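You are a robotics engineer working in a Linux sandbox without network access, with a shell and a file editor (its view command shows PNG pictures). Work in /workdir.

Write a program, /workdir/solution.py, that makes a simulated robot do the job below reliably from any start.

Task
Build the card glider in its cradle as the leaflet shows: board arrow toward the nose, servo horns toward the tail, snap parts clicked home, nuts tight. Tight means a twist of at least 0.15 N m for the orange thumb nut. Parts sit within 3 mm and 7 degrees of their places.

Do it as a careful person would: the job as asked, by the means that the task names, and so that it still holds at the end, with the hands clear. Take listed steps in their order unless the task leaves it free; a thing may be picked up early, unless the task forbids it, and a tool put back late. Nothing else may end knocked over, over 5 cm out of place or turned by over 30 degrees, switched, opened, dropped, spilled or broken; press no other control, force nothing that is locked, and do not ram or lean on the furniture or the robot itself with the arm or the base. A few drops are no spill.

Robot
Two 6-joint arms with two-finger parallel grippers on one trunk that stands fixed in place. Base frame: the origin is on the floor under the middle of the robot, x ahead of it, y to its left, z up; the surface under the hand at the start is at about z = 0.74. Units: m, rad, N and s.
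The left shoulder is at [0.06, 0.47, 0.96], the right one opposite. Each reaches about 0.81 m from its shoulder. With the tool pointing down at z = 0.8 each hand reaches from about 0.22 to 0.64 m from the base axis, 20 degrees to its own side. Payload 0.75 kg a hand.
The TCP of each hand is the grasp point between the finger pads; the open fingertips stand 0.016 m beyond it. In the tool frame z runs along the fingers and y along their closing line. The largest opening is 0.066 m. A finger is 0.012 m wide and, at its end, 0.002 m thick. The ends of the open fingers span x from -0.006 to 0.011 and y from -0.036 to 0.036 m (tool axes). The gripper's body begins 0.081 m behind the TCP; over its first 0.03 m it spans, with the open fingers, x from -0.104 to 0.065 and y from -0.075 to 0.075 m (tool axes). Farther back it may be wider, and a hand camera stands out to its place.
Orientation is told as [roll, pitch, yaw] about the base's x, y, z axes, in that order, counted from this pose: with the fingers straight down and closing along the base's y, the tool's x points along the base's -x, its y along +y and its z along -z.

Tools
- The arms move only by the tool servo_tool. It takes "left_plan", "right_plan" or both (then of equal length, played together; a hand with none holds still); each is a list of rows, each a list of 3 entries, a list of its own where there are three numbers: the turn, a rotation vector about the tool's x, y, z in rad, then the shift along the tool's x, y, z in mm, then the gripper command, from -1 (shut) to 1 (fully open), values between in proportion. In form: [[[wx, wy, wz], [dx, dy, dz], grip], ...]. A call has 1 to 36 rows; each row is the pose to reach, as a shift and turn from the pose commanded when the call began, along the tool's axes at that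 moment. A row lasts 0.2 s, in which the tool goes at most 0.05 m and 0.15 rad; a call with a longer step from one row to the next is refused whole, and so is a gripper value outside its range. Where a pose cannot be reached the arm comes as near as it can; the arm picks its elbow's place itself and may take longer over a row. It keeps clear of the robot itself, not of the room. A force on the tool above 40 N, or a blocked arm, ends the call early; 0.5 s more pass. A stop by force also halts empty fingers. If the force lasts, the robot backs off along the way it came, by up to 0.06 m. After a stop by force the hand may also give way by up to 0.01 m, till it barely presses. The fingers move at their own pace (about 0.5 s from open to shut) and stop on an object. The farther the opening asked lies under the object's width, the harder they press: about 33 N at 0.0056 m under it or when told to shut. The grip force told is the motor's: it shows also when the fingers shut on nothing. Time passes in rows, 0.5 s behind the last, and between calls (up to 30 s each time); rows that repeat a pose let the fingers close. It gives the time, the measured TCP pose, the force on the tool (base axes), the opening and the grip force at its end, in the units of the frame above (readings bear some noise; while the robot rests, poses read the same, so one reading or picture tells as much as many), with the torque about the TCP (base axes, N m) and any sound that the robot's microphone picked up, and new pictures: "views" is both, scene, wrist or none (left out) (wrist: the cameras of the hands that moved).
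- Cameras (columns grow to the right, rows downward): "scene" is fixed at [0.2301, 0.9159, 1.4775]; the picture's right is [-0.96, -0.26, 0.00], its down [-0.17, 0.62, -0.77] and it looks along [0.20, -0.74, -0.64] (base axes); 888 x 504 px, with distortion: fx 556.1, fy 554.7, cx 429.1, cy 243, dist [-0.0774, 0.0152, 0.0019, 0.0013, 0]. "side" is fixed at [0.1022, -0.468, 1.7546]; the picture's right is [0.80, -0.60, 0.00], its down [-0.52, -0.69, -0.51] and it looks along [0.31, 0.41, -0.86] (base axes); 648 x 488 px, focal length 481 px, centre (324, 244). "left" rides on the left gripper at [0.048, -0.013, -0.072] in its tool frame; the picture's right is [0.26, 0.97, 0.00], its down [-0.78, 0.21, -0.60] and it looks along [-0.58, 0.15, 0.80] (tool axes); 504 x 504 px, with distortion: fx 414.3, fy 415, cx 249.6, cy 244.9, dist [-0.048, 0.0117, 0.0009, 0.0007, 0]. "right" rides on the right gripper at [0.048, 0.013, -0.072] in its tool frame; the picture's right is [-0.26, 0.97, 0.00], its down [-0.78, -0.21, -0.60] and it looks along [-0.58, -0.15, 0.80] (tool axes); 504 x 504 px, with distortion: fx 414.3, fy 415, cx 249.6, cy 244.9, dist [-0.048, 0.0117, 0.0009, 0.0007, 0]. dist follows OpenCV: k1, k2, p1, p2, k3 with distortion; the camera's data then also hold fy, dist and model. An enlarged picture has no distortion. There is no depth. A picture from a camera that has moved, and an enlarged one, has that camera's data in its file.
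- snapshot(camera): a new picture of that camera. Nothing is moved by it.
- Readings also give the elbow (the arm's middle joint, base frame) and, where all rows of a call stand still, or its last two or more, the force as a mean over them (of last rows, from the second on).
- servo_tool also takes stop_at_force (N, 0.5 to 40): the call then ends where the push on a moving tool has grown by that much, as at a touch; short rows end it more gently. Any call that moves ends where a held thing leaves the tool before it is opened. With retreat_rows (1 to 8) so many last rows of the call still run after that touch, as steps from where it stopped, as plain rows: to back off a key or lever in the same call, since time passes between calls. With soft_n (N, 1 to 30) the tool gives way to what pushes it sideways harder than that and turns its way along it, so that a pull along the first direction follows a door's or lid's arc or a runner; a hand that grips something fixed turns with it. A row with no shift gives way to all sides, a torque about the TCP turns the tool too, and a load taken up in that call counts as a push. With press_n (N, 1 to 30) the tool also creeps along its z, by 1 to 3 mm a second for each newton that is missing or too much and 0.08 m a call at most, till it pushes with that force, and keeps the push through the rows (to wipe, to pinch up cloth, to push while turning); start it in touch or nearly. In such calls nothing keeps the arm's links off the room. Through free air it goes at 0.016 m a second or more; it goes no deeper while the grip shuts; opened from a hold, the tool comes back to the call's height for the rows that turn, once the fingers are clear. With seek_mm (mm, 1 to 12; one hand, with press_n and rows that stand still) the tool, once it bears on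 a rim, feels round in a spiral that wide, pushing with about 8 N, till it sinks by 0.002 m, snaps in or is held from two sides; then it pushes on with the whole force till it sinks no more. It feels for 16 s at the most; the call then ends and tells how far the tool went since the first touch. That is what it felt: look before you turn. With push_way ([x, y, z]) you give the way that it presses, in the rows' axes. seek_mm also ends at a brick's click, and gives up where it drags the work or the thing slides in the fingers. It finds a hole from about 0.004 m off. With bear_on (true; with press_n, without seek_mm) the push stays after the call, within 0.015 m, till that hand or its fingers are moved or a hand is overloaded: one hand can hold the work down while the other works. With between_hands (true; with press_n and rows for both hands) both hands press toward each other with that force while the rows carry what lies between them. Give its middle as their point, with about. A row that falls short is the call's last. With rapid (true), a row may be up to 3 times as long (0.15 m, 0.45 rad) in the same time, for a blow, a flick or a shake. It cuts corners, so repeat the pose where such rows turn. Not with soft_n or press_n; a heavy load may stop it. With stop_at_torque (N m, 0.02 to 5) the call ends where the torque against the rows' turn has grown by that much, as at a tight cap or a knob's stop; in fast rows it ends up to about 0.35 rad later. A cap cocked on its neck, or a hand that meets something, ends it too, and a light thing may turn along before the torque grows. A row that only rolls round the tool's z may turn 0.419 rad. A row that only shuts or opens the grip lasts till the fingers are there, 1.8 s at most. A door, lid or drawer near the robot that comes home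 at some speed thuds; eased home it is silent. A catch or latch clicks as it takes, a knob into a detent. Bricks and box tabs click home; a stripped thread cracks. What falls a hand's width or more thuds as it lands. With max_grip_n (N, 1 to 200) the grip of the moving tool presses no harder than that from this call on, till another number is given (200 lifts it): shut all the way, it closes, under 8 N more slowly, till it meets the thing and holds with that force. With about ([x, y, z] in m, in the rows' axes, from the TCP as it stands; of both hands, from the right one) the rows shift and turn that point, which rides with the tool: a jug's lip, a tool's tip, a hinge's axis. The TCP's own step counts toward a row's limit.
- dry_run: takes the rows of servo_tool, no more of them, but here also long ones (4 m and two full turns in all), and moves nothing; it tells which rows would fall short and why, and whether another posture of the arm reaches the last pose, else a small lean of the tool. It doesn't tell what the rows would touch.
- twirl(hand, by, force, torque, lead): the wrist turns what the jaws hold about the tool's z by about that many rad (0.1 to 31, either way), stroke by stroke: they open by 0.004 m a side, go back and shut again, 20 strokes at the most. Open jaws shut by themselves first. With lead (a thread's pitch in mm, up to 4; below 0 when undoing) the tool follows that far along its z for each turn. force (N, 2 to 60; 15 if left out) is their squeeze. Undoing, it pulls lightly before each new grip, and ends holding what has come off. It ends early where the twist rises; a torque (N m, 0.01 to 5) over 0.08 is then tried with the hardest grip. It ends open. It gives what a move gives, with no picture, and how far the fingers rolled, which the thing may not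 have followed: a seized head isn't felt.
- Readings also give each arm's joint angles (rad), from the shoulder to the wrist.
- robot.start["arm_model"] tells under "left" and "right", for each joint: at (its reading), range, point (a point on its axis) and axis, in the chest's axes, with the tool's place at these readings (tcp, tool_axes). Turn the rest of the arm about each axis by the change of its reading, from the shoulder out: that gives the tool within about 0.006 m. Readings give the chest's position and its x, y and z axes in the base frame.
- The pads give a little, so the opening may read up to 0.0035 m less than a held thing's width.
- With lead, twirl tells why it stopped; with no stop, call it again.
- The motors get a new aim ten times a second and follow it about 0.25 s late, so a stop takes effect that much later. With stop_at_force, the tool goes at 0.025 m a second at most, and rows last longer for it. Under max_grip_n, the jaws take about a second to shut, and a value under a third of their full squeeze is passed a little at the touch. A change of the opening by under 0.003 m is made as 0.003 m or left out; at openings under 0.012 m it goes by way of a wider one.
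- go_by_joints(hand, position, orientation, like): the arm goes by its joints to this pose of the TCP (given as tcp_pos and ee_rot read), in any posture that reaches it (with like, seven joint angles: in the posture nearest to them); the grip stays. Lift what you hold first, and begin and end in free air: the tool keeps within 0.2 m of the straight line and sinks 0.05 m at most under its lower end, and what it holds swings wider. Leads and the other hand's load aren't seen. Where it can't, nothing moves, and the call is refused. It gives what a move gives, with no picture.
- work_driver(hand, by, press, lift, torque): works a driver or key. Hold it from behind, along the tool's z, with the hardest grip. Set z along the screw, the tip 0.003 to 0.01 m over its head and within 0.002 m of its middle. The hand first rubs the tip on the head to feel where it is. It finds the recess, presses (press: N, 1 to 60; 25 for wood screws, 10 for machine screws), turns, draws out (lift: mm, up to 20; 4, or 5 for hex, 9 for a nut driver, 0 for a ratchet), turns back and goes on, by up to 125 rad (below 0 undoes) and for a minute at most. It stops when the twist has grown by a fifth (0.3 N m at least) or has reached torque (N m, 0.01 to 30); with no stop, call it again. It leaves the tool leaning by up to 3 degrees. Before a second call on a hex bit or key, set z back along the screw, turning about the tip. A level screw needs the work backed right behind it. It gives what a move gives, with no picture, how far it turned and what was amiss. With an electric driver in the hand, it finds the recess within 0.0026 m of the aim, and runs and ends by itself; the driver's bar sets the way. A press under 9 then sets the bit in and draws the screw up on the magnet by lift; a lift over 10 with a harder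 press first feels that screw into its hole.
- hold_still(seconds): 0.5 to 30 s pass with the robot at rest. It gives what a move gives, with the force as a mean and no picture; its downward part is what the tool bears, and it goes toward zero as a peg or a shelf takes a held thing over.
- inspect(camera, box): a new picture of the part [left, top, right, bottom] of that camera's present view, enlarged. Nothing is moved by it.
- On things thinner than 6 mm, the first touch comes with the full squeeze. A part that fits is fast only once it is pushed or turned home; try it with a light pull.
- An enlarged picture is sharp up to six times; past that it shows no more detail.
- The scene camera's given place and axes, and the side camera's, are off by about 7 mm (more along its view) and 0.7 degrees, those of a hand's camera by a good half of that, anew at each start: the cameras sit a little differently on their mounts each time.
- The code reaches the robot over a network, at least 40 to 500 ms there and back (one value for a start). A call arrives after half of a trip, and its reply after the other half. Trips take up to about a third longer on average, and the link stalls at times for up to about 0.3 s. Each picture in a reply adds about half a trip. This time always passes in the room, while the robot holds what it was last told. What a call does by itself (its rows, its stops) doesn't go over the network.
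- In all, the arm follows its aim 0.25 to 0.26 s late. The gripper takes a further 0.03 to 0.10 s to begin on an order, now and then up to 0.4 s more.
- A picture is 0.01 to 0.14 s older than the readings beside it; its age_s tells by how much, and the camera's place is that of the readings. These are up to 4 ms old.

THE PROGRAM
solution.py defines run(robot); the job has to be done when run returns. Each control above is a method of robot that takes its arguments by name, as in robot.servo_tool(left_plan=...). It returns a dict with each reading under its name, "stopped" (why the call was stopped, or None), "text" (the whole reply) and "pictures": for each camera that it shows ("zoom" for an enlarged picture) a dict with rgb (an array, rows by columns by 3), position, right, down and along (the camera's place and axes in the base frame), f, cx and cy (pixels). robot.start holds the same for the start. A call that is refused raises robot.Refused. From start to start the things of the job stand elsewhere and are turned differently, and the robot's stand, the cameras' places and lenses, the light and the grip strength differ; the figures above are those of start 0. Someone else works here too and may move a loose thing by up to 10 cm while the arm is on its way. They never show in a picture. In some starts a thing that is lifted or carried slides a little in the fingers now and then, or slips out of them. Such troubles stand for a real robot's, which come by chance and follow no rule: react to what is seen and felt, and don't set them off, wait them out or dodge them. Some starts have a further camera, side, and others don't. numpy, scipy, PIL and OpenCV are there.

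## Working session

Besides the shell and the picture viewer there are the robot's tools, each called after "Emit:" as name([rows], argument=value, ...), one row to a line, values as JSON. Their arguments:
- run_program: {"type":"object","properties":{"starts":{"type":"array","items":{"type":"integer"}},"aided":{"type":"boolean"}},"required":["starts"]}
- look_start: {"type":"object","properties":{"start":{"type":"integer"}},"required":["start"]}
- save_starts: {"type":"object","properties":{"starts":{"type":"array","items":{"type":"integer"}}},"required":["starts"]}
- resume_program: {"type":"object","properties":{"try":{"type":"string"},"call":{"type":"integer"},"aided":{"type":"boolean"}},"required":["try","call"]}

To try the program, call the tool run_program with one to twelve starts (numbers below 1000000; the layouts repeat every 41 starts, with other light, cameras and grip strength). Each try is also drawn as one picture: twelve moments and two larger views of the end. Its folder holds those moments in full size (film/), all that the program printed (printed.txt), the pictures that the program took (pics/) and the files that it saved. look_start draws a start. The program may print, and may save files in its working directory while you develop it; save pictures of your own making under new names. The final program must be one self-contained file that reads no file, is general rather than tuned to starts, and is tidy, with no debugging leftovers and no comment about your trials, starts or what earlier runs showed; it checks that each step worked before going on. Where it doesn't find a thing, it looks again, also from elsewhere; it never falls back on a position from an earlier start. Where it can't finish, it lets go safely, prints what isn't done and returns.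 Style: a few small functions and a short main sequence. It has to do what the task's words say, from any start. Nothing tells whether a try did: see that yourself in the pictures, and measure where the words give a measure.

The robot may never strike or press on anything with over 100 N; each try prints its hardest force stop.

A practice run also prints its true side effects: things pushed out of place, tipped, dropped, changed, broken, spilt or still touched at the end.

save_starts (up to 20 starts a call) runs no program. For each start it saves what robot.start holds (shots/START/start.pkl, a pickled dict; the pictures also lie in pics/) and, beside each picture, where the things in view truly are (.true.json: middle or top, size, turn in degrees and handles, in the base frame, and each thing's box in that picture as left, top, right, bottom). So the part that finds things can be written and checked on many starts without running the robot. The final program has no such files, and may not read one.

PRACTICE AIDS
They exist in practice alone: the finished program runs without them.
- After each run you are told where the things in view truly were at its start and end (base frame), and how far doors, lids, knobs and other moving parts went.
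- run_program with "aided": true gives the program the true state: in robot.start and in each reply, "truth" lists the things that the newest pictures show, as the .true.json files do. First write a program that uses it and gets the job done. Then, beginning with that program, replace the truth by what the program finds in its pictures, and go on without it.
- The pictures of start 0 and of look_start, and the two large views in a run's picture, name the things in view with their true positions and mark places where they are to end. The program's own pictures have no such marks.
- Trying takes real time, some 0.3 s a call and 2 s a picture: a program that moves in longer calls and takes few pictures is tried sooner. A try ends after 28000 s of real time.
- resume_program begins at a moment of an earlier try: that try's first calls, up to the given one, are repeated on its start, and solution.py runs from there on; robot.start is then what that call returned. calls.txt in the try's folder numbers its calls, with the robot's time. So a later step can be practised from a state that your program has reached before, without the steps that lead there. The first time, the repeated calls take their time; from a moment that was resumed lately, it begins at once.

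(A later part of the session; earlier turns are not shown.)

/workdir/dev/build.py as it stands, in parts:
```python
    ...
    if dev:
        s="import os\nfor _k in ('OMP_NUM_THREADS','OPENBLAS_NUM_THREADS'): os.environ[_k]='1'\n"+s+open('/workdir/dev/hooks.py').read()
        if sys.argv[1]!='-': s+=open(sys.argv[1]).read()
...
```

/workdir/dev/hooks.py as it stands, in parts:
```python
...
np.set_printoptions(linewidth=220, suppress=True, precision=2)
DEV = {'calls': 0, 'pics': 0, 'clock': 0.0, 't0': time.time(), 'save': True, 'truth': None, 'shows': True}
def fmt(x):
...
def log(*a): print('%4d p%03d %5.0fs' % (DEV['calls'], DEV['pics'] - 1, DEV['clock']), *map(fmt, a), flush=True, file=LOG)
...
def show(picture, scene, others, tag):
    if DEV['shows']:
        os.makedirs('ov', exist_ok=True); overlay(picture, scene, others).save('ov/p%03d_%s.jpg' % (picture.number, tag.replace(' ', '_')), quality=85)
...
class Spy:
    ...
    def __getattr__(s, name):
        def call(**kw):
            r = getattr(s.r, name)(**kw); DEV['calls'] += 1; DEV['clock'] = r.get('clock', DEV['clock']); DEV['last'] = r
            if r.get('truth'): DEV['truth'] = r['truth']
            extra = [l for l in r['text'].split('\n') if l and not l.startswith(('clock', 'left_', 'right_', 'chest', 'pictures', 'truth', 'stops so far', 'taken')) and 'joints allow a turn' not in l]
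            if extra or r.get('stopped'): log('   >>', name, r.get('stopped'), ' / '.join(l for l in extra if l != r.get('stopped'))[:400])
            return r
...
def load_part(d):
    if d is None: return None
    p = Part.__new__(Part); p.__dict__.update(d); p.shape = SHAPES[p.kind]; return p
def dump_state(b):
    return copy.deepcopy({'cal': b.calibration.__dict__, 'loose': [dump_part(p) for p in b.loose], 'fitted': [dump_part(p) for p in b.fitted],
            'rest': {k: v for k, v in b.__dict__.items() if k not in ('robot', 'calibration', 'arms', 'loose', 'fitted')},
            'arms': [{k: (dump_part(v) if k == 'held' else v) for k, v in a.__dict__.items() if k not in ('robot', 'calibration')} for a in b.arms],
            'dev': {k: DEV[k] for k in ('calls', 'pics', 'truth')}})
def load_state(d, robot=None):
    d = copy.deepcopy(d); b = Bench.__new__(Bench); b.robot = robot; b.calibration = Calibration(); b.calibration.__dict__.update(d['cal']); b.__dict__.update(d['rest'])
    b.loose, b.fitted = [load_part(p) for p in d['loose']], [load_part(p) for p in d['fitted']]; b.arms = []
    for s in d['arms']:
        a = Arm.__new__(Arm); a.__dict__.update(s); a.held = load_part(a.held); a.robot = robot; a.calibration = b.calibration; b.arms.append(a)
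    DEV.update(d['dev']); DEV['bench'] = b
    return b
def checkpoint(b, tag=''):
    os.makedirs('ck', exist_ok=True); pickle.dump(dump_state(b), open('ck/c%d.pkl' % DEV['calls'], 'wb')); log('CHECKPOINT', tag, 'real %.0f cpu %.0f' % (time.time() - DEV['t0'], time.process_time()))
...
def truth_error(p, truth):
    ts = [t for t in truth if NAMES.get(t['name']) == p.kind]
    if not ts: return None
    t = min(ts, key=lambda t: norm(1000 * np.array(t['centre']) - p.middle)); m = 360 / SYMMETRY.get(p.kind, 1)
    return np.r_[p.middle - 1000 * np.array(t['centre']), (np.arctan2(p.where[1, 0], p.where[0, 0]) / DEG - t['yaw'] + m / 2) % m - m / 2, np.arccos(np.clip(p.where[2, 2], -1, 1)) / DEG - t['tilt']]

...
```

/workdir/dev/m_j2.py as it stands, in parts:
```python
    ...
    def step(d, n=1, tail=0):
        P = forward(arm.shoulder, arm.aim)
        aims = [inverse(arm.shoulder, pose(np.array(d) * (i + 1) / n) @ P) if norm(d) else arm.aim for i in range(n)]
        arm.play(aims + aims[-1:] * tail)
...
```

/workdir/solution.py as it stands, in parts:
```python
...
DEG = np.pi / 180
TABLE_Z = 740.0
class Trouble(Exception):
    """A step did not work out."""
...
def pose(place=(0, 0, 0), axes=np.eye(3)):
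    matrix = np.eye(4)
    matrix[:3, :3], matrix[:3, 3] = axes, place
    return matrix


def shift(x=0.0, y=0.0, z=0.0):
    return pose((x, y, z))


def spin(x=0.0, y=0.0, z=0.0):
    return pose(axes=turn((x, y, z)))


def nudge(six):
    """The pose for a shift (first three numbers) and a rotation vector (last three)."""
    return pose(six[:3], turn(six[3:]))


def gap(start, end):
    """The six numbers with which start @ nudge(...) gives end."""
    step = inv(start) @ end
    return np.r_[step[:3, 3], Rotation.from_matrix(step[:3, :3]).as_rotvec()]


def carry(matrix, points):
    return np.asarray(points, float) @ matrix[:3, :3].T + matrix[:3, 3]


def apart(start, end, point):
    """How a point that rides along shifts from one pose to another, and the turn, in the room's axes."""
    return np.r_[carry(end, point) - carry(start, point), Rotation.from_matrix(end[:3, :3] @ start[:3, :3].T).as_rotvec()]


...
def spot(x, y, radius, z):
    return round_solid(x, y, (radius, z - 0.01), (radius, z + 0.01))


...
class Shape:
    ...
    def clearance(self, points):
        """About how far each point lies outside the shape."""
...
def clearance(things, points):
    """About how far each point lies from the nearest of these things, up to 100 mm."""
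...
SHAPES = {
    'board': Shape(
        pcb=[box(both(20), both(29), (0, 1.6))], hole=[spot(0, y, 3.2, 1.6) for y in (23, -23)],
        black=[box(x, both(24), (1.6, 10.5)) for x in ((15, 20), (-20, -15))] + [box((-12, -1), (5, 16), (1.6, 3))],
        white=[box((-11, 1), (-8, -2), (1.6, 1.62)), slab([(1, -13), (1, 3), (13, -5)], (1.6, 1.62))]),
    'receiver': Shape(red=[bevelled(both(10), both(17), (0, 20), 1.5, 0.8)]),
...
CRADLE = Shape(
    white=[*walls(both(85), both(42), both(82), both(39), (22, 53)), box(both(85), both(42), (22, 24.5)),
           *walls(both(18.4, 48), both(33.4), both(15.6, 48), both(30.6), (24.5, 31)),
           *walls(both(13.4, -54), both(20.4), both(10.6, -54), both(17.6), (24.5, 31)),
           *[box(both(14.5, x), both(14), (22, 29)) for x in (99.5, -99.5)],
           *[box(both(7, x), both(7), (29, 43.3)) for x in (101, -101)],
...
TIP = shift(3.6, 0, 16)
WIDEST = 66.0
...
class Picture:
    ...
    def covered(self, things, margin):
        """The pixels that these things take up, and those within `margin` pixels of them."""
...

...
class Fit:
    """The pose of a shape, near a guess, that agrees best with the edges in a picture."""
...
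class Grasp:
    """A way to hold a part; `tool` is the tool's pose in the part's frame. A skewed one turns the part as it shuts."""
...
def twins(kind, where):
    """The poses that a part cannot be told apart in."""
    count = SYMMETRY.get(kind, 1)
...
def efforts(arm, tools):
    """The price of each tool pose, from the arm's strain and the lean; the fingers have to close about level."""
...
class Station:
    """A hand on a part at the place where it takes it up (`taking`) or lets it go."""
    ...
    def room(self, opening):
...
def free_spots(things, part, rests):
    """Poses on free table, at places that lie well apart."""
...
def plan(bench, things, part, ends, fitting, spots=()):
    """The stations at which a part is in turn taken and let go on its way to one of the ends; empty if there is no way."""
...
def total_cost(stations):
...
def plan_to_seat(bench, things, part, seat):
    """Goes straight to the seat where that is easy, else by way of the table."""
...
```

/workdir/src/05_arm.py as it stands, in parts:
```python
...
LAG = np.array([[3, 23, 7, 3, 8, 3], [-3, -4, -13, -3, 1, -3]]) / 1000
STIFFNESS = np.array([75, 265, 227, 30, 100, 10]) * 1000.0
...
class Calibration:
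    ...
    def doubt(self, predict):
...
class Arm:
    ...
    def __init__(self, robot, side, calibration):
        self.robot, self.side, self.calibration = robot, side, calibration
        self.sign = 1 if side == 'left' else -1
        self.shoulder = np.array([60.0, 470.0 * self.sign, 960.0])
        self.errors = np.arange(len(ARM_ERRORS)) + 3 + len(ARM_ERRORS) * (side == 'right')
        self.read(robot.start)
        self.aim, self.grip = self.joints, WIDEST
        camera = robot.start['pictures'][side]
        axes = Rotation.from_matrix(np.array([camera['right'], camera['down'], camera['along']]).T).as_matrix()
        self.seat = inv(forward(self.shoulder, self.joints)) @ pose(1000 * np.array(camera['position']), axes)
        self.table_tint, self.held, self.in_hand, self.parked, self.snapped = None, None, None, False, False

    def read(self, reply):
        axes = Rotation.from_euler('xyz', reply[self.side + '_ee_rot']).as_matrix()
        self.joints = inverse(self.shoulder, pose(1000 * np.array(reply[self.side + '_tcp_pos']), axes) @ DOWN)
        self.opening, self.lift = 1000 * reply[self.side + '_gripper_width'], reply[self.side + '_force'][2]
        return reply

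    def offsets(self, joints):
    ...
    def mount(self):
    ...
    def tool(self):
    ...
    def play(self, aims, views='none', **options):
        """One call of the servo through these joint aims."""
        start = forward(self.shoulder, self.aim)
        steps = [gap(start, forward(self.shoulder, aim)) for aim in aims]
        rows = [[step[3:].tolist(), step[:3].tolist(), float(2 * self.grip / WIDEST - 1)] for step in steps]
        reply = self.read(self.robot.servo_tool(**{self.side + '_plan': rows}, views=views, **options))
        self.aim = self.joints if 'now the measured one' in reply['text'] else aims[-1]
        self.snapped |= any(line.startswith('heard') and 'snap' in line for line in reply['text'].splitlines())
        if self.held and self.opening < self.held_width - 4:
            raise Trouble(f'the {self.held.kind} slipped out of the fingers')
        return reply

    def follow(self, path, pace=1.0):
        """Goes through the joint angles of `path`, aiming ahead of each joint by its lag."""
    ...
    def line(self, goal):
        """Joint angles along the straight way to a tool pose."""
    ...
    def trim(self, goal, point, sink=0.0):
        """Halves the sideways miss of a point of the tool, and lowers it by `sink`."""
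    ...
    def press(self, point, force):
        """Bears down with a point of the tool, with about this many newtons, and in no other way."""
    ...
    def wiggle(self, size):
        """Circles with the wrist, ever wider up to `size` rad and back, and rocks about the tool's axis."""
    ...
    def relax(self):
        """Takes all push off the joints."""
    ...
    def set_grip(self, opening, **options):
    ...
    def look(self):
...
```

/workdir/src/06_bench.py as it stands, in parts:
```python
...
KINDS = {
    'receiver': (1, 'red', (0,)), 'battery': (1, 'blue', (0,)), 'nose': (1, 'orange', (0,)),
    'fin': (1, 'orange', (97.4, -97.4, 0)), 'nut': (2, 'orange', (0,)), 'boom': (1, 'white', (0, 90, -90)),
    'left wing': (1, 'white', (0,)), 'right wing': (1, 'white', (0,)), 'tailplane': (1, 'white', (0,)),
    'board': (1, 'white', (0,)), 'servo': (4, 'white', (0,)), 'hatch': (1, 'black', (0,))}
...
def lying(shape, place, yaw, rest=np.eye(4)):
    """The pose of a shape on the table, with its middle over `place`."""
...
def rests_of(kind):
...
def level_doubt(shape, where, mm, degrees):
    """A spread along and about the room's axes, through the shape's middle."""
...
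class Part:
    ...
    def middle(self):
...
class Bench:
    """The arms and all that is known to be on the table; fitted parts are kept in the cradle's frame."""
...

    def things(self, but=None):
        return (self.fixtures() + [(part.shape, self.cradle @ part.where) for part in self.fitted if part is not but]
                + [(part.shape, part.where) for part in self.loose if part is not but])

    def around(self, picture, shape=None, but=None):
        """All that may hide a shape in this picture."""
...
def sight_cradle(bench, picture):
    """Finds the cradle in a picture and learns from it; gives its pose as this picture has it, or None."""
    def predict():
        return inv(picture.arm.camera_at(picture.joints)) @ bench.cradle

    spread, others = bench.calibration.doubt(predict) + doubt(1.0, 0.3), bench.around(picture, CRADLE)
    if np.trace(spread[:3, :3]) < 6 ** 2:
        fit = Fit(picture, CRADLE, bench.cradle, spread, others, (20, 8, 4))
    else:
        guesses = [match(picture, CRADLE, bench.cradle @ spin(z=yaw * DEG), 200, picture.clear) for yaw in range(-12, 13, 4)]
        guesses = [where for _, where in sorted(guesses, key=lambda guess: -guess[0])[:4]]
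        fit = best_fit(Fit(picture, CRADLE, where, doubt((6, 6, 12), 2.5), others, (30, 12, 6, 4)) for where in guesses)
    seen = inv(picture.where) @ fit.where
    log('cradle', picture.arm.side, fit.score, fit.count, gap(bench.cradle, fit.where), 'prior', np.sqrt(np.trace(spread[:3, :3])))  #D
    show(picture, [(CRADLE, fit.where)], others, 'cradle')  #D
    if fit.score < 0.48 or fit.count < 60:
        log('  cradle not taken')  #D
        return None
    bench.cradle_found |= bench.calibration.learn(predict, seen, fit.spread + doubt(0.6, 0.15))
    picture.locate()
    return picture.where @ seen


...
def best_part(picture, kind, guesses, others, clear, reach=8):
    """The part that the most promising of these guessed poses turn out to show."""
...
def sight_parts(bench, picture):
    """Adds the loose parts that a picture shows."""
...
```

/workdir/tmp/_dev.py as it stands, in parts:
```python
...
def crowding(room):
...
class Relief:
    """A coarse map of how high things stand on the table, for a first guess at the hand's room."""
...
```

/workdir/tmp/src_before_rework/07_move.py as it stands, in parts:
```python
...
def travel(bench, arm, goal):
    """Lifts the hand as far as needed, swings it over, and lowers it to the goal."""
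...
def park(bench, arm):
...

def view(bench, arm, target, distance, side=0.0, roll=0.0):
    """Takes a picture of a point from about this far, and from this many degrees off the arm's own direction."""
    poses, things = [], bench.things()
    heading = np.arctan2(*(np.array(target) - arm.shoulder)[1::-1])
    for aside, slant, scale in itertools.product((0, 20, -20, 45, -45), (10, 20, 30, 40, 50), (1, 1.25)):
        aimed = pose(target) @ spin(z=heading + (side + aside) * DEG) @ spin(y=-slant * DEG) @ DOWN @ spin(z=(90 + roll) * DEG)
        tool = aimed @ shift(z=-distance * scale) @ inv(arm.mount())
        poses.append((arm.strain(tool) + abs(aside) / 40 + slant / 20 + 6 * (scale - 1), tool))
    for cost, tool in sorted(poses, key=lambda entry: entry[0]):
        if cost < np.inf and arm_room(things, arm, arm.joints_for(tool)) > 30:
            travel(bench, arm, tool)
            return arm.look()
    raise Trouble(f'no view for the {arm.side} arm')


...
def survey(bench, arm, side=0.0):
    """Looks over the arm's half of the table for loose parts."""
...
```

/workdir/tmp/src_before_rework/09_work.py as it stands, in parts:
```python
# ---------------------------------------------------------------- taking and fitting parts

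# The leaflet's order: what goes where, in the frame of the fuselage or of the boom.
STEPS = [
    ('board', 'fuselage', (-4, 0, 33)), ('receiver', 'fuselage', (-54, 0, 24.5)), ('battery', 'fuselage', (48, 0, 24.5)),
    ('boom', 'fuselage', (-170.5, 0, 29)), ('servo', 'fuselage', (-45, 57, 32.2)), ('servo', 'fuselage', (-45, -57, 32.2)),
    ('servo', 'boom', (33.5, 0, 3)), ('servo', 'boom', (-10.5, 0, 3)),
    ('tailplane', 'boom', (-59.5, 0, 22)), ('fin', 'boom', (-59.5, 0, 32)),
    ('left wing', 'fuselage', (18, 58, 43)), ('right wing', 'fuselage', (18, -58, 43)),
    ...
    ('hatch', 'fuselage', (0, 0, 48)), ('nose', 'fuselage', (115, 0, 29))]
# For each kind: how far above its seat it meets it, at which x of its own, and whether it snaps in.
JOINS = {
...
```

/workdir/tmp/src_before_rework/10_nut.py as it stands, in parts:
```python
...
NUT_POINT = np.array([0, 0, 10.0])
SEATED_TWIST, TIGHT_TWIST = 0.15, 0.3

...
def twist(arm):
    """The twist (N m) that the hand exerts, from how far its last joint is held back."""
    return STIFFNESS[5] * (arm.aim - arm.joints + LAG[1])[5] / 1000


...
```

```bash
cd /workdir && python - <<'EOF'
s=open('src/09_work.py').read()
a=s.index("# For each kind: how far above")
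head=s[:a].replace("taking and fitting parts","taking parts up and putting them down")
steps=head[head.index("# The leaflet's order"):]
work='''# ---------------------------------------------------------------- taking parts up and putting them down


def sight_again(bench, picture, part, reach, guesses):
    """The best sighting of a loose part near these guessed poses."""
    others = bench.around(picture, but=part)
    clear = picture.clear & (~picture.covered(others[1:], 2) | picture.covered([(part.shape, part.where)], 2))
    found = max((best_part(picture, part.kind, [guess], others, clear, reach) for guess in guesses), key=lambda part: part.score)
    log('again', part.kind, found.score, gap(part.where, found.where))  #D
    show(picture, [(part.shape, found.where)], others, part.kind)  #D
    return found


def renew(bench, part, found, least):
    """Takes over a new sighting of a loose part, or forgets the part if that is too poor."""
    if found.score < least:
        bench.loose.remove(part)
        raise Trouble(f'the {part.kind} is not where it was')
    part.where = found.where
    return found.score


def inspect(bench, part):
    """Looks at a loose part from near by: which way round it lies, whether it leans, and what lies beside it."""
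    picture = view(bench, nearest_arm(bench, part.middle), part.middle, 170 + part.shape.radius, high=10)
    if clearance([(CRADLE, bench.cradle)], part.middle[None])[0] < 60:
        sight_cradle(bench, picture)
    heading = np.arctan2(part.where[1, 0], part.where[0, 0])
    guesses = [lying(part.shape, part.middle, heading + half, rest) for rest in rests_of(part.kind) for half in (0, np.pi)]
    part.score = renew(bench, part, sight_again(bench, picture, part, 20, [part.where, *guesses]), 0.42)
    flat, leaning = (Fit(picture, part.shape, part.where, level_doubt(part.shape, part.where, 3, degrees),
                         bench.around(picture, but=part), (20, 8, 4)) for degrees in (1, 6))
    log('leaning', flat.score, leaning.score, gap(part.where, leaning.where), 'truth', truth_error(part, DEV['truth'] or []))  #D
    if leaning.score > flat.score + 0.05:
        part.where = leaning.where
    for other in bench.loose:
        if other is not part and norm(other.middle - part.middle) < other.shape.radius + 90:
            found = sight_again(bench, picture, other, 8, [other.where])
            other.where = found.where if found.score > 0.6 else other.where


def sight_held(bench, picture):
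    """Measures how the held part sits in the fingers; it may have slid in them."""
    arm, others = picture.arm, bench.around(picture, but=picture.arm.held)
    frame = inv(arm.in_hand) @ TIP
    firm, slid = (Fit(picture, arm.held.shape, picture.tool @ arm.in_hand, doubt(mm, degrees, frame), others, spans)
                  for mm, degrees, spans in [((1, 0.7, 1), 0.7, (16, 8, 4)), ((4, 0.7, 4), (1, 6, 1), (40, 16, 8, 4))])
    fit = slid if slid.score > firm.score + 0.05 else firm
    log('held', arm.held.kind, firm.score, slid.score, fit.count, gap(frame, inv(fit.where) @ picture.tool @ TIP))  #D
    show(picture, [(arm.held.shape, fit.where)], others, 'held')  #D
    if fit.score < 0.3:
        raise Trouble(f'the {arm.held.kind} sits badly in the fingers')
    arm.in_hand = inv(picture.tool) @ fit.where


def close_in(arm, goal):
    """Moves the last bit along the fingers to a grasp, keeping to the line."""
    for back in (14, 0):
        arm.follow(arm.line(goal @ shift(z=-back)), 0.3)
        for _ in range(4):
            miss = apart(goal @ shift(z=-back), arm.tool, TIP[:3, 3])
            log('   close', miss, DEV['last'][arm.side + '_force'])  #D
            if norm(miss[:2]) < 1.0 and (back or miss[2] < 1.5 or arm.lift > 7):
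                break
            arm.trim(goal @ shift(z=-back), TIP[:3, 3], 0 if back else np.clip(miss[2] - 0.5, 0, 3))


def take(bench, part, station):
    """Picks a loose part up, looking at it twice more on the way."""
    arm, grasp, reach = station.arm, station.grasp, inv(part.where) @ station.tool
    arm.grip = WIDEST
    travel(bench, arm, station.above)
    score = renew(bench, part, sight_again(bench, arm.look(), part, 12, [part.where]), 0.33)
    arm.grip = station.opening
    arm.follow(arm.line(part.where @ reach @ shift(z=-28)), 0.5)
    renew(bench, part, sight_again(bench, arm.look(), part, 4, [part.where]), 0.6 * score)
    close_in(arm, part.where @ reach)
    miss = gap(part.where @ reach, arm.tool)
    arm.set_grip(0, max_grip_n=200)
    log('shut', arm.opening, grasp.width, miss)  #D
    if not -4.5 < arm.opening - grasp.width < 1.5:
        let_go(arm, station.opening)
        raise Trouble(f'the fingers missed the {part.kind}')
    arm.held, arm.held_width, arm.grasp = part, arm.opening, grasp
    arm.in_hand = inv(grasp.tool @ nudge(miss * (1, 0, 1, 0, 1, 0)))
    bench.loose.remove(part)
    arm.follow(arm.line(shift(z=35) @ arm.tool), 0.4)
    sight_held(bench, arm.look())


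def let_go(arm, opening, away=(0, 0, 45)):
    arm.held = None
    arm.set_grip(opening)
    arm.follow(arm.line(pose(away) @ arm.tool), 0.4)
    arm.grip = WIDEST


def set_down(bench, station):
    """Stands the held part on the table."""
    arm, part = station.arm, station.arm.held
    goal = station.where @ inv(arm.in_hand)
    goal = shift(z=TABLE_Z - carry(station.where, part.shape.corners)[:, 2].min()) @ goal
    travel(bench, arm, shift(z=30) @ goal)
    arm.follow(arm.line(shift(z=4) @ goal), 0.4)
    for _ in range(14):
        height = apart(goal, arm.tool, TIP[:3, 3])[2]
        log('   down', apart(goal, arm.tool, TIP[:3, 3]), DEV['last'][arm.side + '_force'])  #D
        if arm.lift > 7 and height < 4 or height < -4:
            break
        arm.trim(goal, TIP[:3, 3], 2)
    arm.relax()
    part.where = shift(*apart(goal, arm.tool, TIP[:3, 3])[:2]) @ station.where
    bench.loose.append(part)
    let_go(arm, station.opening, (station.above - station.tool)[:3, 3])


def put_away(bench, arm):
    """Stands the held part on the handiest free spot."""
    things = bench.things()
    spots = np.array(free_spots(things, arm.held))
    tools = spots @ inv(arm.in_hand)
    prices = efforts(arm, tools) + crowding(Relief(things).room(tools)) + norm(tools[:, :3, 3] - arm.tool[:3, 3], axis=1) / 200
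    stations = [Station(things, arm, arm.grasp, spots[i], prices[i]) for i in np.argsort(prices)[:12]]
    set_down(bench, min(stations, key=lambda station: station.cost))


# ---------------------------------------------------------------- fitting parts

'''+steps+'''# For each kind: how far above its seat it meets it, at which x of its own, whether it snaps in, and by how much
# it keeps off the fuselage's wall (along x) on its way down.
JOINS = {
    'board': (7.3, 0, True, 0), 'receiver': (6.5, 0, False, 0), 'battery': (6.5, 0, False, 0),
    'boom': (14.3, 69.5, True, -3), 'servo': (19, 0, False, 0), 'tailplane': (22, 0, False, 0), 'fin': (12, 0, True, 0),
    'left wing': (22.3, 15, False, 0), 'right wing': (22.3, 15, False, 0), 'nut': (12.3, 0, False, 0),
    'hatch': (5, 0, True, 0), 'nose': (14.3, -14, True, 3)}
NUT_TRAVEL = 7.0


def base_pose(bench, base):
    return bench.cradle @ next((part.where for part in bench.fitted if part.kind == base), np.eye(4))


def sight_base(bench, picture, base):
    """The pose of the fuselage or the boom as this picture has it."""
    cradle = sight_cradle(bench, picture)
    cradle = bench.cradle if cradle is None else cradle
    if base == 'fuselage':
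        return cradle
    boom = next(part for part in bench.fitted if part.kind == 'boom')
    others = bench.around(picture, but=boom)
    fit = Fit(picture, boom.shape, cradle @ boom.where, doubt(1.5, 0.7), others, (20, 8, 4))
    log('boom', fit.score, fit.count, gap(cradle @ boom.where, fit.where))  #D
    show(picture, [(boom.shape, fit.where)], others, 'boom')  #D
    return fit.where if fit.score > 0.4 else cradle @ boom.where


def sight_seat(bench, arm, base, seat):
    """Where the seat is, from a picture that also tells how the part is held."""
    picture = arm.look()
    target = sight_base(bench, picture, base) @ seat
    sight_held(bench, picture)
    log('OFF', gap(target, picture.tool @ arm.in_hand))  #D
    return target


def lower(arm, goal, point, entry, floor):
    """Lowers the held part to `floor` mm above its seat, feeling about where it bears; gives the height reached."""
    touches, free = 0, 5.2
    for _ in range(50):
        off = apart(goal, arm.tool, point)
        log('   lower', off, 'lead %.0f' % (1000 * (arm.aim - arm.joints)[1]), DEV['last'][arm.side + '_force'])  #D
        if off[2] > entry + 2:
            free = np.clip(arm.lift, free, 7.5)
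        bearing, inside = arm.lift > free + 1.3, off[2] < entry - 2.5
        touches += bearing
        if off[2] < floor + 1.2 or touches > 12 or (bearing and inside and off[2] < floor + 3):
            break
        if bearing and touches % 3 == 0:
            log('   wiggle')  #D
            arm.wiggle(0.001 * touches + 0.002)
        elif bearing:
            arm.trim(goal, point, -1.5 * (arm.lift > free + 3.3))
        elif inside:
            arm.trim(goal, point, np.clip(off[2] - floor, 1.5, 4))
        else:
            steady = norm(off[:2]) < max(0.8, (off[2] - entry - 1) / 2) or off[2] < entry + 1
            arm.trim(goal, point, steady * np.clip((off[2] - entry) / 2, 1.5, 4))
    return off[2]


def snap_home(arm, point):
    """Pushes the part down, harder and harder until it clicks; tells whether it did."""
    for force in (5, 10, 15, 20, 24, 27, 30):
        if arm.snapped or arm.press(point, force)['stopped']:
            break
        log('   push', force, carry(arm.tool, point), DEV['last'][arm.side + '_force'])  #D
    arm.relax()
    return arm.snapped


def put_in(bench, station, base):
    """Brings the held part to its seat, puts it in and lets go; gives its pose on its base."""
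    arm, part, seat = station.arm, station.arm.held, inv(base_pose(bench, base)) @ station.where
    (entry, mate, snaps, aside), floor = JOINS[part.kind], NUT_TRAVEL * (part.kind == 'nut')
    travel(bench, arm, shift(z=entry + 25) @ station.where @ shift(x=aside) @ inv(arm.in_hand))
    for _ in range(3):
        target = sight_seat(bench, arm, base, seat)
        arm.follow(arm.line(target @ shift(aside, 0, entry + 6) @ inv(arm.in_hand)), 0.4)
        target, arm.snapped = sight_seat(bench, arm, base, seat), False
        point = carry(arm.in_hand, (mate, 0, 0))
        checkpoint(bench, 'lined up')  #D
        height = lower(arm, target @ inv(arm.in_hand), point, entry, floor)
        log('HEIGHT', part.kind, height)  #D
        if height < entry - 2 and snap_home(arm, point) if snaps else height < max(floor + 3, entry - 8):
            arm.relax()
            sight_seat(bench, arm, base, seat)  #D
            let_go(arm, station.opening)
            return seat
        sight_seat(bench, arm, base, seat)  #D
        arm.follow(arm.line(target @ shift(0, 0, entry + 4) @ inv(arm.in_hand)), 0.3)
    raise Trouble(f'the {part.kind} does not go into its seat')


def check_seated(bench, arm, part, base, seat):
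    """Looks whether a part that was let go lies in its seat; if not, it counts as loose again."""
    picture = arm.look()
    target, others = sight_base(bench, picture, base) @ seat, bench.around(picture)
    part.where = inv(bench.cradle) @ base_pose(bench, base) @ seat
    resting = target @ shift(z=NUT_TRAVEL * (part.kind == 'nut'))
    home, off = (Fit(picture, part.shape, resting @ shift(z=rise), doubt((0.7, 0.7, mm), degrees), others, spans)
                 for rise, mm, degrees, spans in [(0, 0.7, 1.5, (10, 5)), (6, 6, 4, (40, 16, 8, 5))])
    miss = gap(resting, off.where)
    log('FINAL', part.kind, home.score, off.score, gap(resting, home.where), miss)  #D
    show(picture, [(part.shape, home.where)], others, 'final')  #D
    if not JOINS[part.kind][2] and off.score > home.score + 0.08 and (miss[2] > 2.5 or norm(miss[3:]) > 5 * DEG):
        part.where = off.where
        bench.loose.append(part)
        raise Trouble(f'the {part.kind} is not down in its seat')
    bench.fitted.append(part)


'''
work=work.replace('''    goal = station.where @ inv(arm.in_hand)
    goal = shift(z=TABLE_Z - carry(station.where, part.shape.corners)[:, 2].min()) @ goal
''','''    goal = station.where @ inv(arm.in_hand)
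''')
open('src/09_work.py','w').write(work)

s=open('src/07_move.py').read()
s=s.replace('''def view(bench, arm, target, distance, side=0.0, roll=0.0):
    """Takes a picture of a point from about this far, and from this many degrees off the arm's own direction."""
    poses, things = [], bench.things()''','''def nearest_arm(bench, point):
    return min(bench.arms, key=lambda arm: norm(point - arm.shoulder))


def view(bench, arm, target, distance, side=0.0, roll=0.0, high=0.0):
    """Takes a picture of a point from about this far and from `side` degrees off the arm's own direction,
    with the point `high` degrees above the picture's middle."""
    poses, things = [], bench.things()''')
s=s.replace("tool = aimed @ shift(z=-distance * scale) @ inv(arm.mount())","tool = aimed @ shift(z=-distance * scale) @ spin(x=-high * DEG) @ inv(arm.mount())")
open('src/07_move.py','w').write(s)

s=open('src/05_arm.py').read()
s=s.replace("        self.table_tint, self.held, self.in_hand, self.parked, self.snapped = None, None, None, False, False\n",
"        self.held, self.held_width, self.grasp, self.in_hand = None, 0.0, None, None\n        self.table_tint, self.parked, self.snapped = None, False, False\n")
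s=s.replace("""        self.opening, self.lift = 1000 * reply[self.side + '_gripper_width'], reply[self.side + '_force'][2]
""","""        self.opening, self.lift = 1000 * reply[self.side + '_gripper_width'], reply[self.side + '_force'][2]
        self.torque = np.array(reply[self.side + '_ft_torque'])
""")
s=s.replace("""            raise Trouble(f'the {self.held.kind} slipped out of the fingers')
""","""            lost, self.held = self.held, None
            raise Trouble(f'the {lost.kind} slipped out of the fingers')
""")
open('src/05_arm.py','w').write(s)

s=open('src/10_nut.py').read()
s=s.replace('''    """The twist (N m) that the hand exerts, from how far its last joint is held back."""
    return STIFFNESS[5] * (arm.aim - arm.joints + LAG[1])[5] / 1000''','''    """The twist (N m) that the hand exerts, from its torque reading and from how far its last joint is held back."""
    return (STIFFNESS[5] * (arm.aim - arm.joints)[5] / 1000 - arm.torque @ arm.tool[:3, 2]) / 2''')
s=s.replace("SEATED_TWIST, TIGHT_TWIST = 0.15, 0.3","SEATED_TWIST, TIGHT_TWIST = 0.16, 0.33")
open('src/10_nut.py','w').write(s.rstrip()+'\n\n\n')

s=open('src/06_bench.py').read()
s=s.replace("    spread, others = bench.calibration.doubt(predict) + doubt(1.0, 0.3), bench.around(picture, CRADLE)\n",
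"    spread = bench.calibration.doubt(predict) + doubt(1.0, 0.3)\n    others = [thing for thing in bench.around(picture, CRADLE) if thing[0] is not SHAPES['hatch']]\n")
s=s.replace('''    def things(self, but=None):''','''    def missing(self):
        """The kinds of which not all parts are accounted for."""
        known = [part.kind for part in self.loose + self.fitted + [arm.held for arm in self.arms] if part]
        return [kind for kind in KINDS if known.count(kind) < KINDS[kind][0]]

    def things(self, but=None):''')
open('src/06_bench.py','w').write(s)
EOF
cat > src/11_main.py <<'EOF'
# ---------------------------------------------------------------- the job


def search(bench, sides, enough):
    """Looks over the whole table, from one side after another, until enough() holds."""
    for side, arm in itertools.product(sides, bench.arms):
        if not enough():
            survey(bench, arm, side)


def recover(bench):
    """After a mishap: lifts the working hand clear, puts down what it holds and looks around for what is lost."""
    for arm in bench.arms:
        if arm.parked:
            continue
        place = np.r_[arm.tool[:2, 3], TABLE_Z]
        if arm.tool[2, 3] < TABLE_Z + 110:
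            arm.grip = arm.grip if arm.held else max(arm.grip, min(arm.opening + 10, WIDEST))
            arm.follow(arm.line(shift(z=40) @ arm.tool), 0.4)
        if arm.held:
            put_away(bench, arm)
        arm.grip = WIDEST
        for side in (0, 60, -60):
            if bench.missing():
                sight_parts(bench, view(bench, arm, place, 330, side))


def persist(bench, tries, action, *arguments):
    """Does an action, and starts it over after each mishap."""
    for left in reversed(range(tries)):
        try:
            if left < tries - 1:
                recover(bench)
            return action(bench, *arguments)
        except (Trouble, bench.robot.Refused) as trouble:
            log('TROUBLE', trouble)  #D
            checkpoint(bench, 'trouble')  #D
            if not left:
                raise Trouble(str(trouble)) from trouble


def choose(bench, kind, seat, in_view):
    """A loose part of this kind, freshly looked at, and its stations on the way to the seat."""
    def candidates():
        return [part for part in bench.loose if part.kind == kind]

    search(bench, (0, 50, -50), candidates)
    parts = candidates()
    if len(parts) > 1:
        parts.sort(key=lambda part: total_cost(plan(bench, part, twins(kind, seat), (), in_view)))
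    for part in parts:
        inspect(bench, part)
        stations = plan_to_seat(bench, part, seat, in_view)
        log('PLAN', kind, *['| %s w%d o%d c%.1f lean %.0f at %s' % (s.arm.side, s.grasp.width, s.opening, s.cost, np.arccos(-s.tool[2, 2]) / DEG, s.where[:2, 3].round()) for s in stations])  #D
        if stations:
            return part, stations
    raise Trouble(f'no {kind} is within reach')


def fit(bench, kind, base, place):
    """One step of the leaflet: brings a part to its seat, if need be by way of the table."""
    for _ in range(5):
        frame = base_pose(bench, base)
        part, stations = choose(bench, kind, frame @ shift(*place), carry(frame, (0, 0, 20)))
        take(bench, part, stations[0])
        if len(stations) == 2:
            return check_seated(bench, stations[1].arm, part, base, put_in(bench, stations[1], base))
        set_down(bench, stations[1])
        checkpoint(bench, 'set down')  #D
    raise Trouble(f'the {kind} cannot be brought to its seat')


def get_ready(bench):
    for arm in bench.arms:
        persist(bench, 2, calibrate, arm)
        persist(bench, 2, survey, arm)
    persist(bench, 2, search, (45, -45), lambda: not bench.missing())
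    log('LOOSE', 'missing', bench.missing(), [(p.kind, truth_error(p, DEV['all'])) for p in bench.loose if truth_error(p, DEV['all']) is not None and abs(truth_error(p, DEV['all'])).max() > 8])  #D


def clear_hands(bench):
    for arm in bench.arms:
        if arm.held:
            put_away(bench, arm)
        park(bench, arm)


def run(robot):
    bench, left = Bench(robot), list(STEPS)
    try:
        get_ready(bench)
        while left:
            checkpoint(bench, left[0][0])  #D
            persist(bench, 5, fit, *left[0])
            if left[0][0] == 'nut':
                persist(bench, 3, tighten, bench.fitted[-1])
            left.pop(0)
    except Trouble as trouble:
        print(f'Stopped: {trouble}.')
    try:
        persist(bench, 3, clear_hands)
    except Trouble as trouble:
        print(f'The hands could not be cleared: {trouble}.')
    print('Not done: ' + ', '.join(step[0] for step in left) if left else 'The glider is built.')
EOF
python - <<'EOF'
h=open('/workdir/dev/hooks.py').read()
h=h.replace("            if r.get('truth'): DEV['truth'] = r['truth']\n","            if r.get('truth'): DEV['truth'] = r['truth']; DEV['all'] = [t for t in DEV['all'] if not any(t['name'] == o['name'] and norm(np.subtract(t['centre'], o['centre'])) < 0.01 for o in r['truth'])] + r['truth']\n")
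h=h.replace("'truth': None, 'shows': True}","'truth': None, 'shows': True, 'all': []}")
h=h.replace("if k not in ('robot', 'calibration')} for a in b.arms]","if k not in ('robot', 'calibration', 'grasp')} | {'grasp': a.grasp and a.grasp.__dict__} for a in b.arms]")
h=h.replace("a.held = load_part(a.held); a.robot = robot;","a.held = load_part(a.held); a.robot = robot; g = s.get('grasp'); a.grasp = g and Grasp.__new__(Grasp); g and a.grasp.__dict__.update(g);")
h+='''
_run = run
def run(robot):
    import traceback
    try: _run(robot)
    except Exception: log(traceback.format_exc()); print('CRASH')
    checkpoint(DEV['bench'], 'end')
'''
open('/workdir/dev/hooks.py','w').write(h)
EOF
python dev/build.py - ; python -m pyflakes solution.py 2>&1 | head
```

```text
1774 lines
python3.13: No module named pyflakes
```

```bash
cd /workdir; wc -l src/*.py dev/*.py; cat dev/build.py; cat dev/hooks.py
```

```text
    70 src/01_math.py
   166 src/02_shape.py
    99 src/03_kit.py
   189 src/04_see.py
   233 src/05_arm.py
   177 src/06_bench.py
    99 src/07_move.py
   203 src/08_plan.py
   249 src/09_work.py
    91 src/10_nut.py
   104 src/11_main.py
    30 dev/ba0.py
    50 dev/base.py
    13 dev/build.py
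    15 dev/c1.py
    27 dev/c2.py
    28 dev/c3.py
    11 dev/c4.py
    27 dev/c5.py
    17 dev/cam.py
    52 dev/drv.py
    39 dev/env.py
    15 dev/fg.py
    25 dev/fg2.py
    40 dev/fg3.py
     8 dev/g1.py
    25 dev/g2.py
    13 dev/g3.py
   114 dev/geo.py
    28 dev/h1.py
    92 dev/hooks.py
    16 dev/lib.py
    19 dev/lib2.py
    27 dev/m_a.py
    31 dev/m_b.py
    31 dev/m_c.py
    15 dev/m_j.py
    27 dev/m_j2.py
    26 dev/m_j3.py
    22 dev/m_k.py
    12 dev/m_n.py
    18 dev/m_n2.py
     8 dev/m_survey.py
    16 dev/mont.py
    10 dev/orth.py
    14 dev/st1.py
  2641 total
"""usage: build.py [devmain]  -> solution.py (final when no argument)"""
import sys,glob,re
def source(dev):
    s=''.join(open(f).read() for f in sorted(glob.glob('/workdir/src/*.py')))
    if not dev: s=''.join(l for l in s.splitlines(True) if not l.rstrip().endswith('#D'))
    return s
if __name__=='__main__':
    dev=len(sys.argv)>1
    s=source(dev)
    if dev:
        s="import os\nfor _k in ('OMP_NUM_THREADS','OPENBLAS_NUM_THREADS'): os.environ[_k]='1'\n"+s+open('/workdir/dev/hooks.py').read()
        if sys.argv[1]!='-': s+=open(sys.argv[1]).read()
    open('/workdir/solution.py','w').write(s.rstrip()+'\n'); compile(s,'solution.py','exec'); print(len(s.splitlines()),'lines')

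# ---- dev hooks
import pickle, time, copy, sys, os
from PIL import Image
np.set_printoptions(linewidth=220, suppress=True, precision=2)
DEV = {'calls': 0, 'pics': 0, 'clock': 0.0, 't0': time.time(), 'save': True, 'truth': None, 'shows': True, 'all': []}
def fmt(x):
    if isinstance(x, np.ndarray) and x.shape == (6,): return '[%.2f %.2f %.2f | %.2f %.2f %.2f]' % tuple(np.r_[x[:3], x[3:] / DEG])
    if isinstance(x, (float, np.floating)): return '%.2f' % x
    return str(x)
def log(*a): print('%4d p%03d %5.0fs' % (DEV['calls'], DEV['pics'] - 1, DEV['clock']), *map(fmt, a), flush=True, file=LOG)
LOG = open('log.txt', 'a') if '/runs/' in os.getcwd() else sys.stdout
def overlay(picture, scene, others, k=2):
    im = cv2.resize(picture.rgb, None, fx=k, fy=k, interpolation=cv2.INTER_CUBIC)
    for i, (sh, w) in enumerate(scene):
        e = Edges(picture, sh, w, scene[:i] + scene[i + 1:] + [o for o in others if not any(o[0] is s[0] and norm(o[1][:3, 3] - s[1][:3, 3]) < 12 for s in scene)], 4)
        for u in e.at: cv2.circle(im, tuple(int(x) for x in np.round(((u + 0.5) * k - 0.5) * 8)), 8, [(255, 0, 0), (255, 255, 0), (0, 255, 255), (255, 0, 255)][i % 4], -1, cv2.LINE_AA, 3)
    return Image.fromarray(im).rotate(180)
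def show(picture, scene, others, tag):
    if DEV['shows']:
        os.makedirs('ov', exist_ok=True); overlay(picture, scene, others).save('ov/p%03d_%s.jpg' % (picture.number, tag.replace(' ', '_')), quality=85)
_pinit = Picture.__init__
def _pic(self, data, arm):
    _pinit(self, data, arm); self.rgb = np.asarray(data['rgb'], np.uint8); self.number = DEV['pics']; DEV['pics'] += 1
    if DEV['save']:
        os.makedirs('rec', exist_ok=True)
        d = dict(data); d['rgb'] = cv2.imencode('.png', self.rgb)[1]
        pickle.dump({'data': d, 'side': arm.side, 'state': dump_state(DEV['bench'])}, open('rec/p%03d.pkl' % self.number, 'wb'))
Picture.__init__ = _pic
class Spy:
    def __init__(s, robot): s.r = robot; s.start = robot.start; s.Refused = robot.Refused
    def __getattr__(s, name):
        def call(**kw):
            r = getattr(s.r, name)(**kw); DEV['calls'] += 1; DEV['clock'] = r.get('clock', DEV['clock']); DEV['last'] = r
            if r.get('truth'): DEV['truth'] = r['truth']; DEV['all'] = [t for t in DEV['all'] if not any(t['name'] == o['name'] and norm(np.subtract(t['centre'], o['centre'])) < 0.01 for o in r['truth'])] + r['truth']
            extra = [l for l in r['text'].split('\n') if l and not l.startswith(('clock', 'left_', 'right_', 'chest', 'pictures', 'truth', 'stops so far', 'taken')) and 'joints allow a turn' not in l]
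            if extra or r.get('stopped'): log('   >>', name, r.get('stopped'), ' / '.join(l for l in extra if l != r.get('stopped'))[:400])
            return r
        return call
def dump_part(p): return None if p is None else {k: v for k, v in p.__dict__.items() if k != 'shape'}
def load_part(d):
    if d is None: return None
    p = Part.__new__(Part); p.__dict__.update(d); p.shape = SHAPES[p.kind]; return p
def dump_state(b):
    return copy.deepcopy({'cal': b.calibration.__dict__, 'loose': [dump_part(p) for p in b.loose], 'fitted': [dump_part(p) for p in b.fitted],
            'rest': {k: v for k, v in b.__dict__.items() if k not in ('robot', 'calibration', 'arms', 'loose', 'fitted')},
            'arms': [{k: (dump_part(v) if k == 'held' else v) for k, v in a.__dict__.items() if k not in ('robot', 'calibration', 'grasp')} | {'grasp': a.grasp and a.grasp.__dict__} for a in b.arms],
            'dev': {k: DEV[k] for k in ('calls', 'pics', 'truth')}})
def load_state(d, robot=None):
    d = copy.deepcopy(d); b = Bench.__new__(Bench); b.robot = robot; b.calibration = Calibration(); b.calibration.__dict__.update(d['cal']); b.__dict__.update(d['rest'])
    b.loose, b.fitted = [load_part(p) for p in d['loose']], [load_part(p) for p in d['fitted']]; b.arms = []
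    for s in d['arms']:
        a = Arm.__new__(Arm); a.__dict__.update(s); a.held = load_part(a.held); a.robot = robot; g = s.get('grasp'); a.grasp = g and Grasp.__new__(Grasp); g and a.grasp.__dict__.update(g); a.calibration = b.calibration; b.arms.append(a)
    DEV.update(d['dev']); DEV['bench'] = b
    return b
def checkpoint(b, tag=''):
    os.makedirs('ck', exist_ok=True); pickle.dump(dump_state(b), open('ck/c%d.pkl' % DEV['calls'], 'wb')); log('CHECKPOINT', tag, 'real %.0f cpu %.0f' % (time.time() - DEV['t0'], time.process_time()))
_binit = Bench.__init__
def _bench(self, robot):
    _binit(self, Spy(robot)); DEV['bench'] = self; DEV['truth'] = robot.start.get('truth')
Bench.__init__ = _bench
def load_pic(f):
    d = pickle.load(open(f, 'rb')); b = load_state(d['state']); d['data']['rgb'] = cv2.imdecode(d['data']['rgb'], 1); DEV['save'] = False
    return b, Picture(d['data'], b.arms[d['side'] == 'right'])
NAMES = {'glider control board': 'board', 'glider receiver': 'receiver', 'glider battery': 'battery', 'glider tail boom': 'boom', 'glider servo': 'servo', 'card tailplane': 'tailplane', 'card tail fin': 'fin', 'left card wing': 'left wing', 'right card wing': 'right wing', 'orange thumb nut': 'nut', 'clear glider hatch': 'hatch', 'glider nose': 'nose'}
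def truth_error(p, truth):
    ts = [t for t in truth if NAMES.get(t['name']) == p.kind]
    if not ts: return None
    t = min(ts, key=lambda t: norm(1000 * np.array(t['centre']) - p.middle)); m = 360 / SYMMETRY.get(p.kind, 1)
    return np.r_[p.middle - 1000 * np.array(t['centre']), (np.arctan2(p.where[1, 0], p.where[0, 0]) / DEG - t['yaw'] + m / 2) % m - m / 2, np.arccos(np.clip(p.where[2, 2], -1, 1)) / DEG - t['tilt']]

_play = Arm.play
TRACE = open('trace.pkl', 'ab') if '/runs/' in os.getcwd() else None
def _traced(self, aims, views='none', **options):
    before, was = self.joints, self.aim; r = _play(self, aims, views, **options)
    if TRACE: pickle.dump({'call': DEV['calls'], 'side': self.side, 'was': was, 'aims': np.array(aims), 'before': before, 'joints': self.joints, 'q': r[self.side + '_joint angles'], 'F': r[self.side + '_force'], 'T': r[self.side + '_ft_torque'], 'clock': r['clock'], 'opt': options, 'w': self.opening, 'tag': DEV.get('tag')}, TRACE); TRACE.flush()
    return r
Arm.play = _traced
def load_trace(run):
    out = []; f = open(f'/workdir/runs/{run}/trace.pkl', 'rb')
    while True:
        try: out.append(pickle.load(f))
        except EOFError: return out
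def resume(robot, run, call):
    return load_state(pickle.load(open(f'/workdir/runs/{run}/ck/c{call}.pkl', 'rb')), Spy(robot))

_run = run
def run(robot):
    import traceback
    try: _run(robot)
    except Exception: log(traceback.format_exc()); print('CRASH')
    checkpoint(DEV['bench'], 'end')
```

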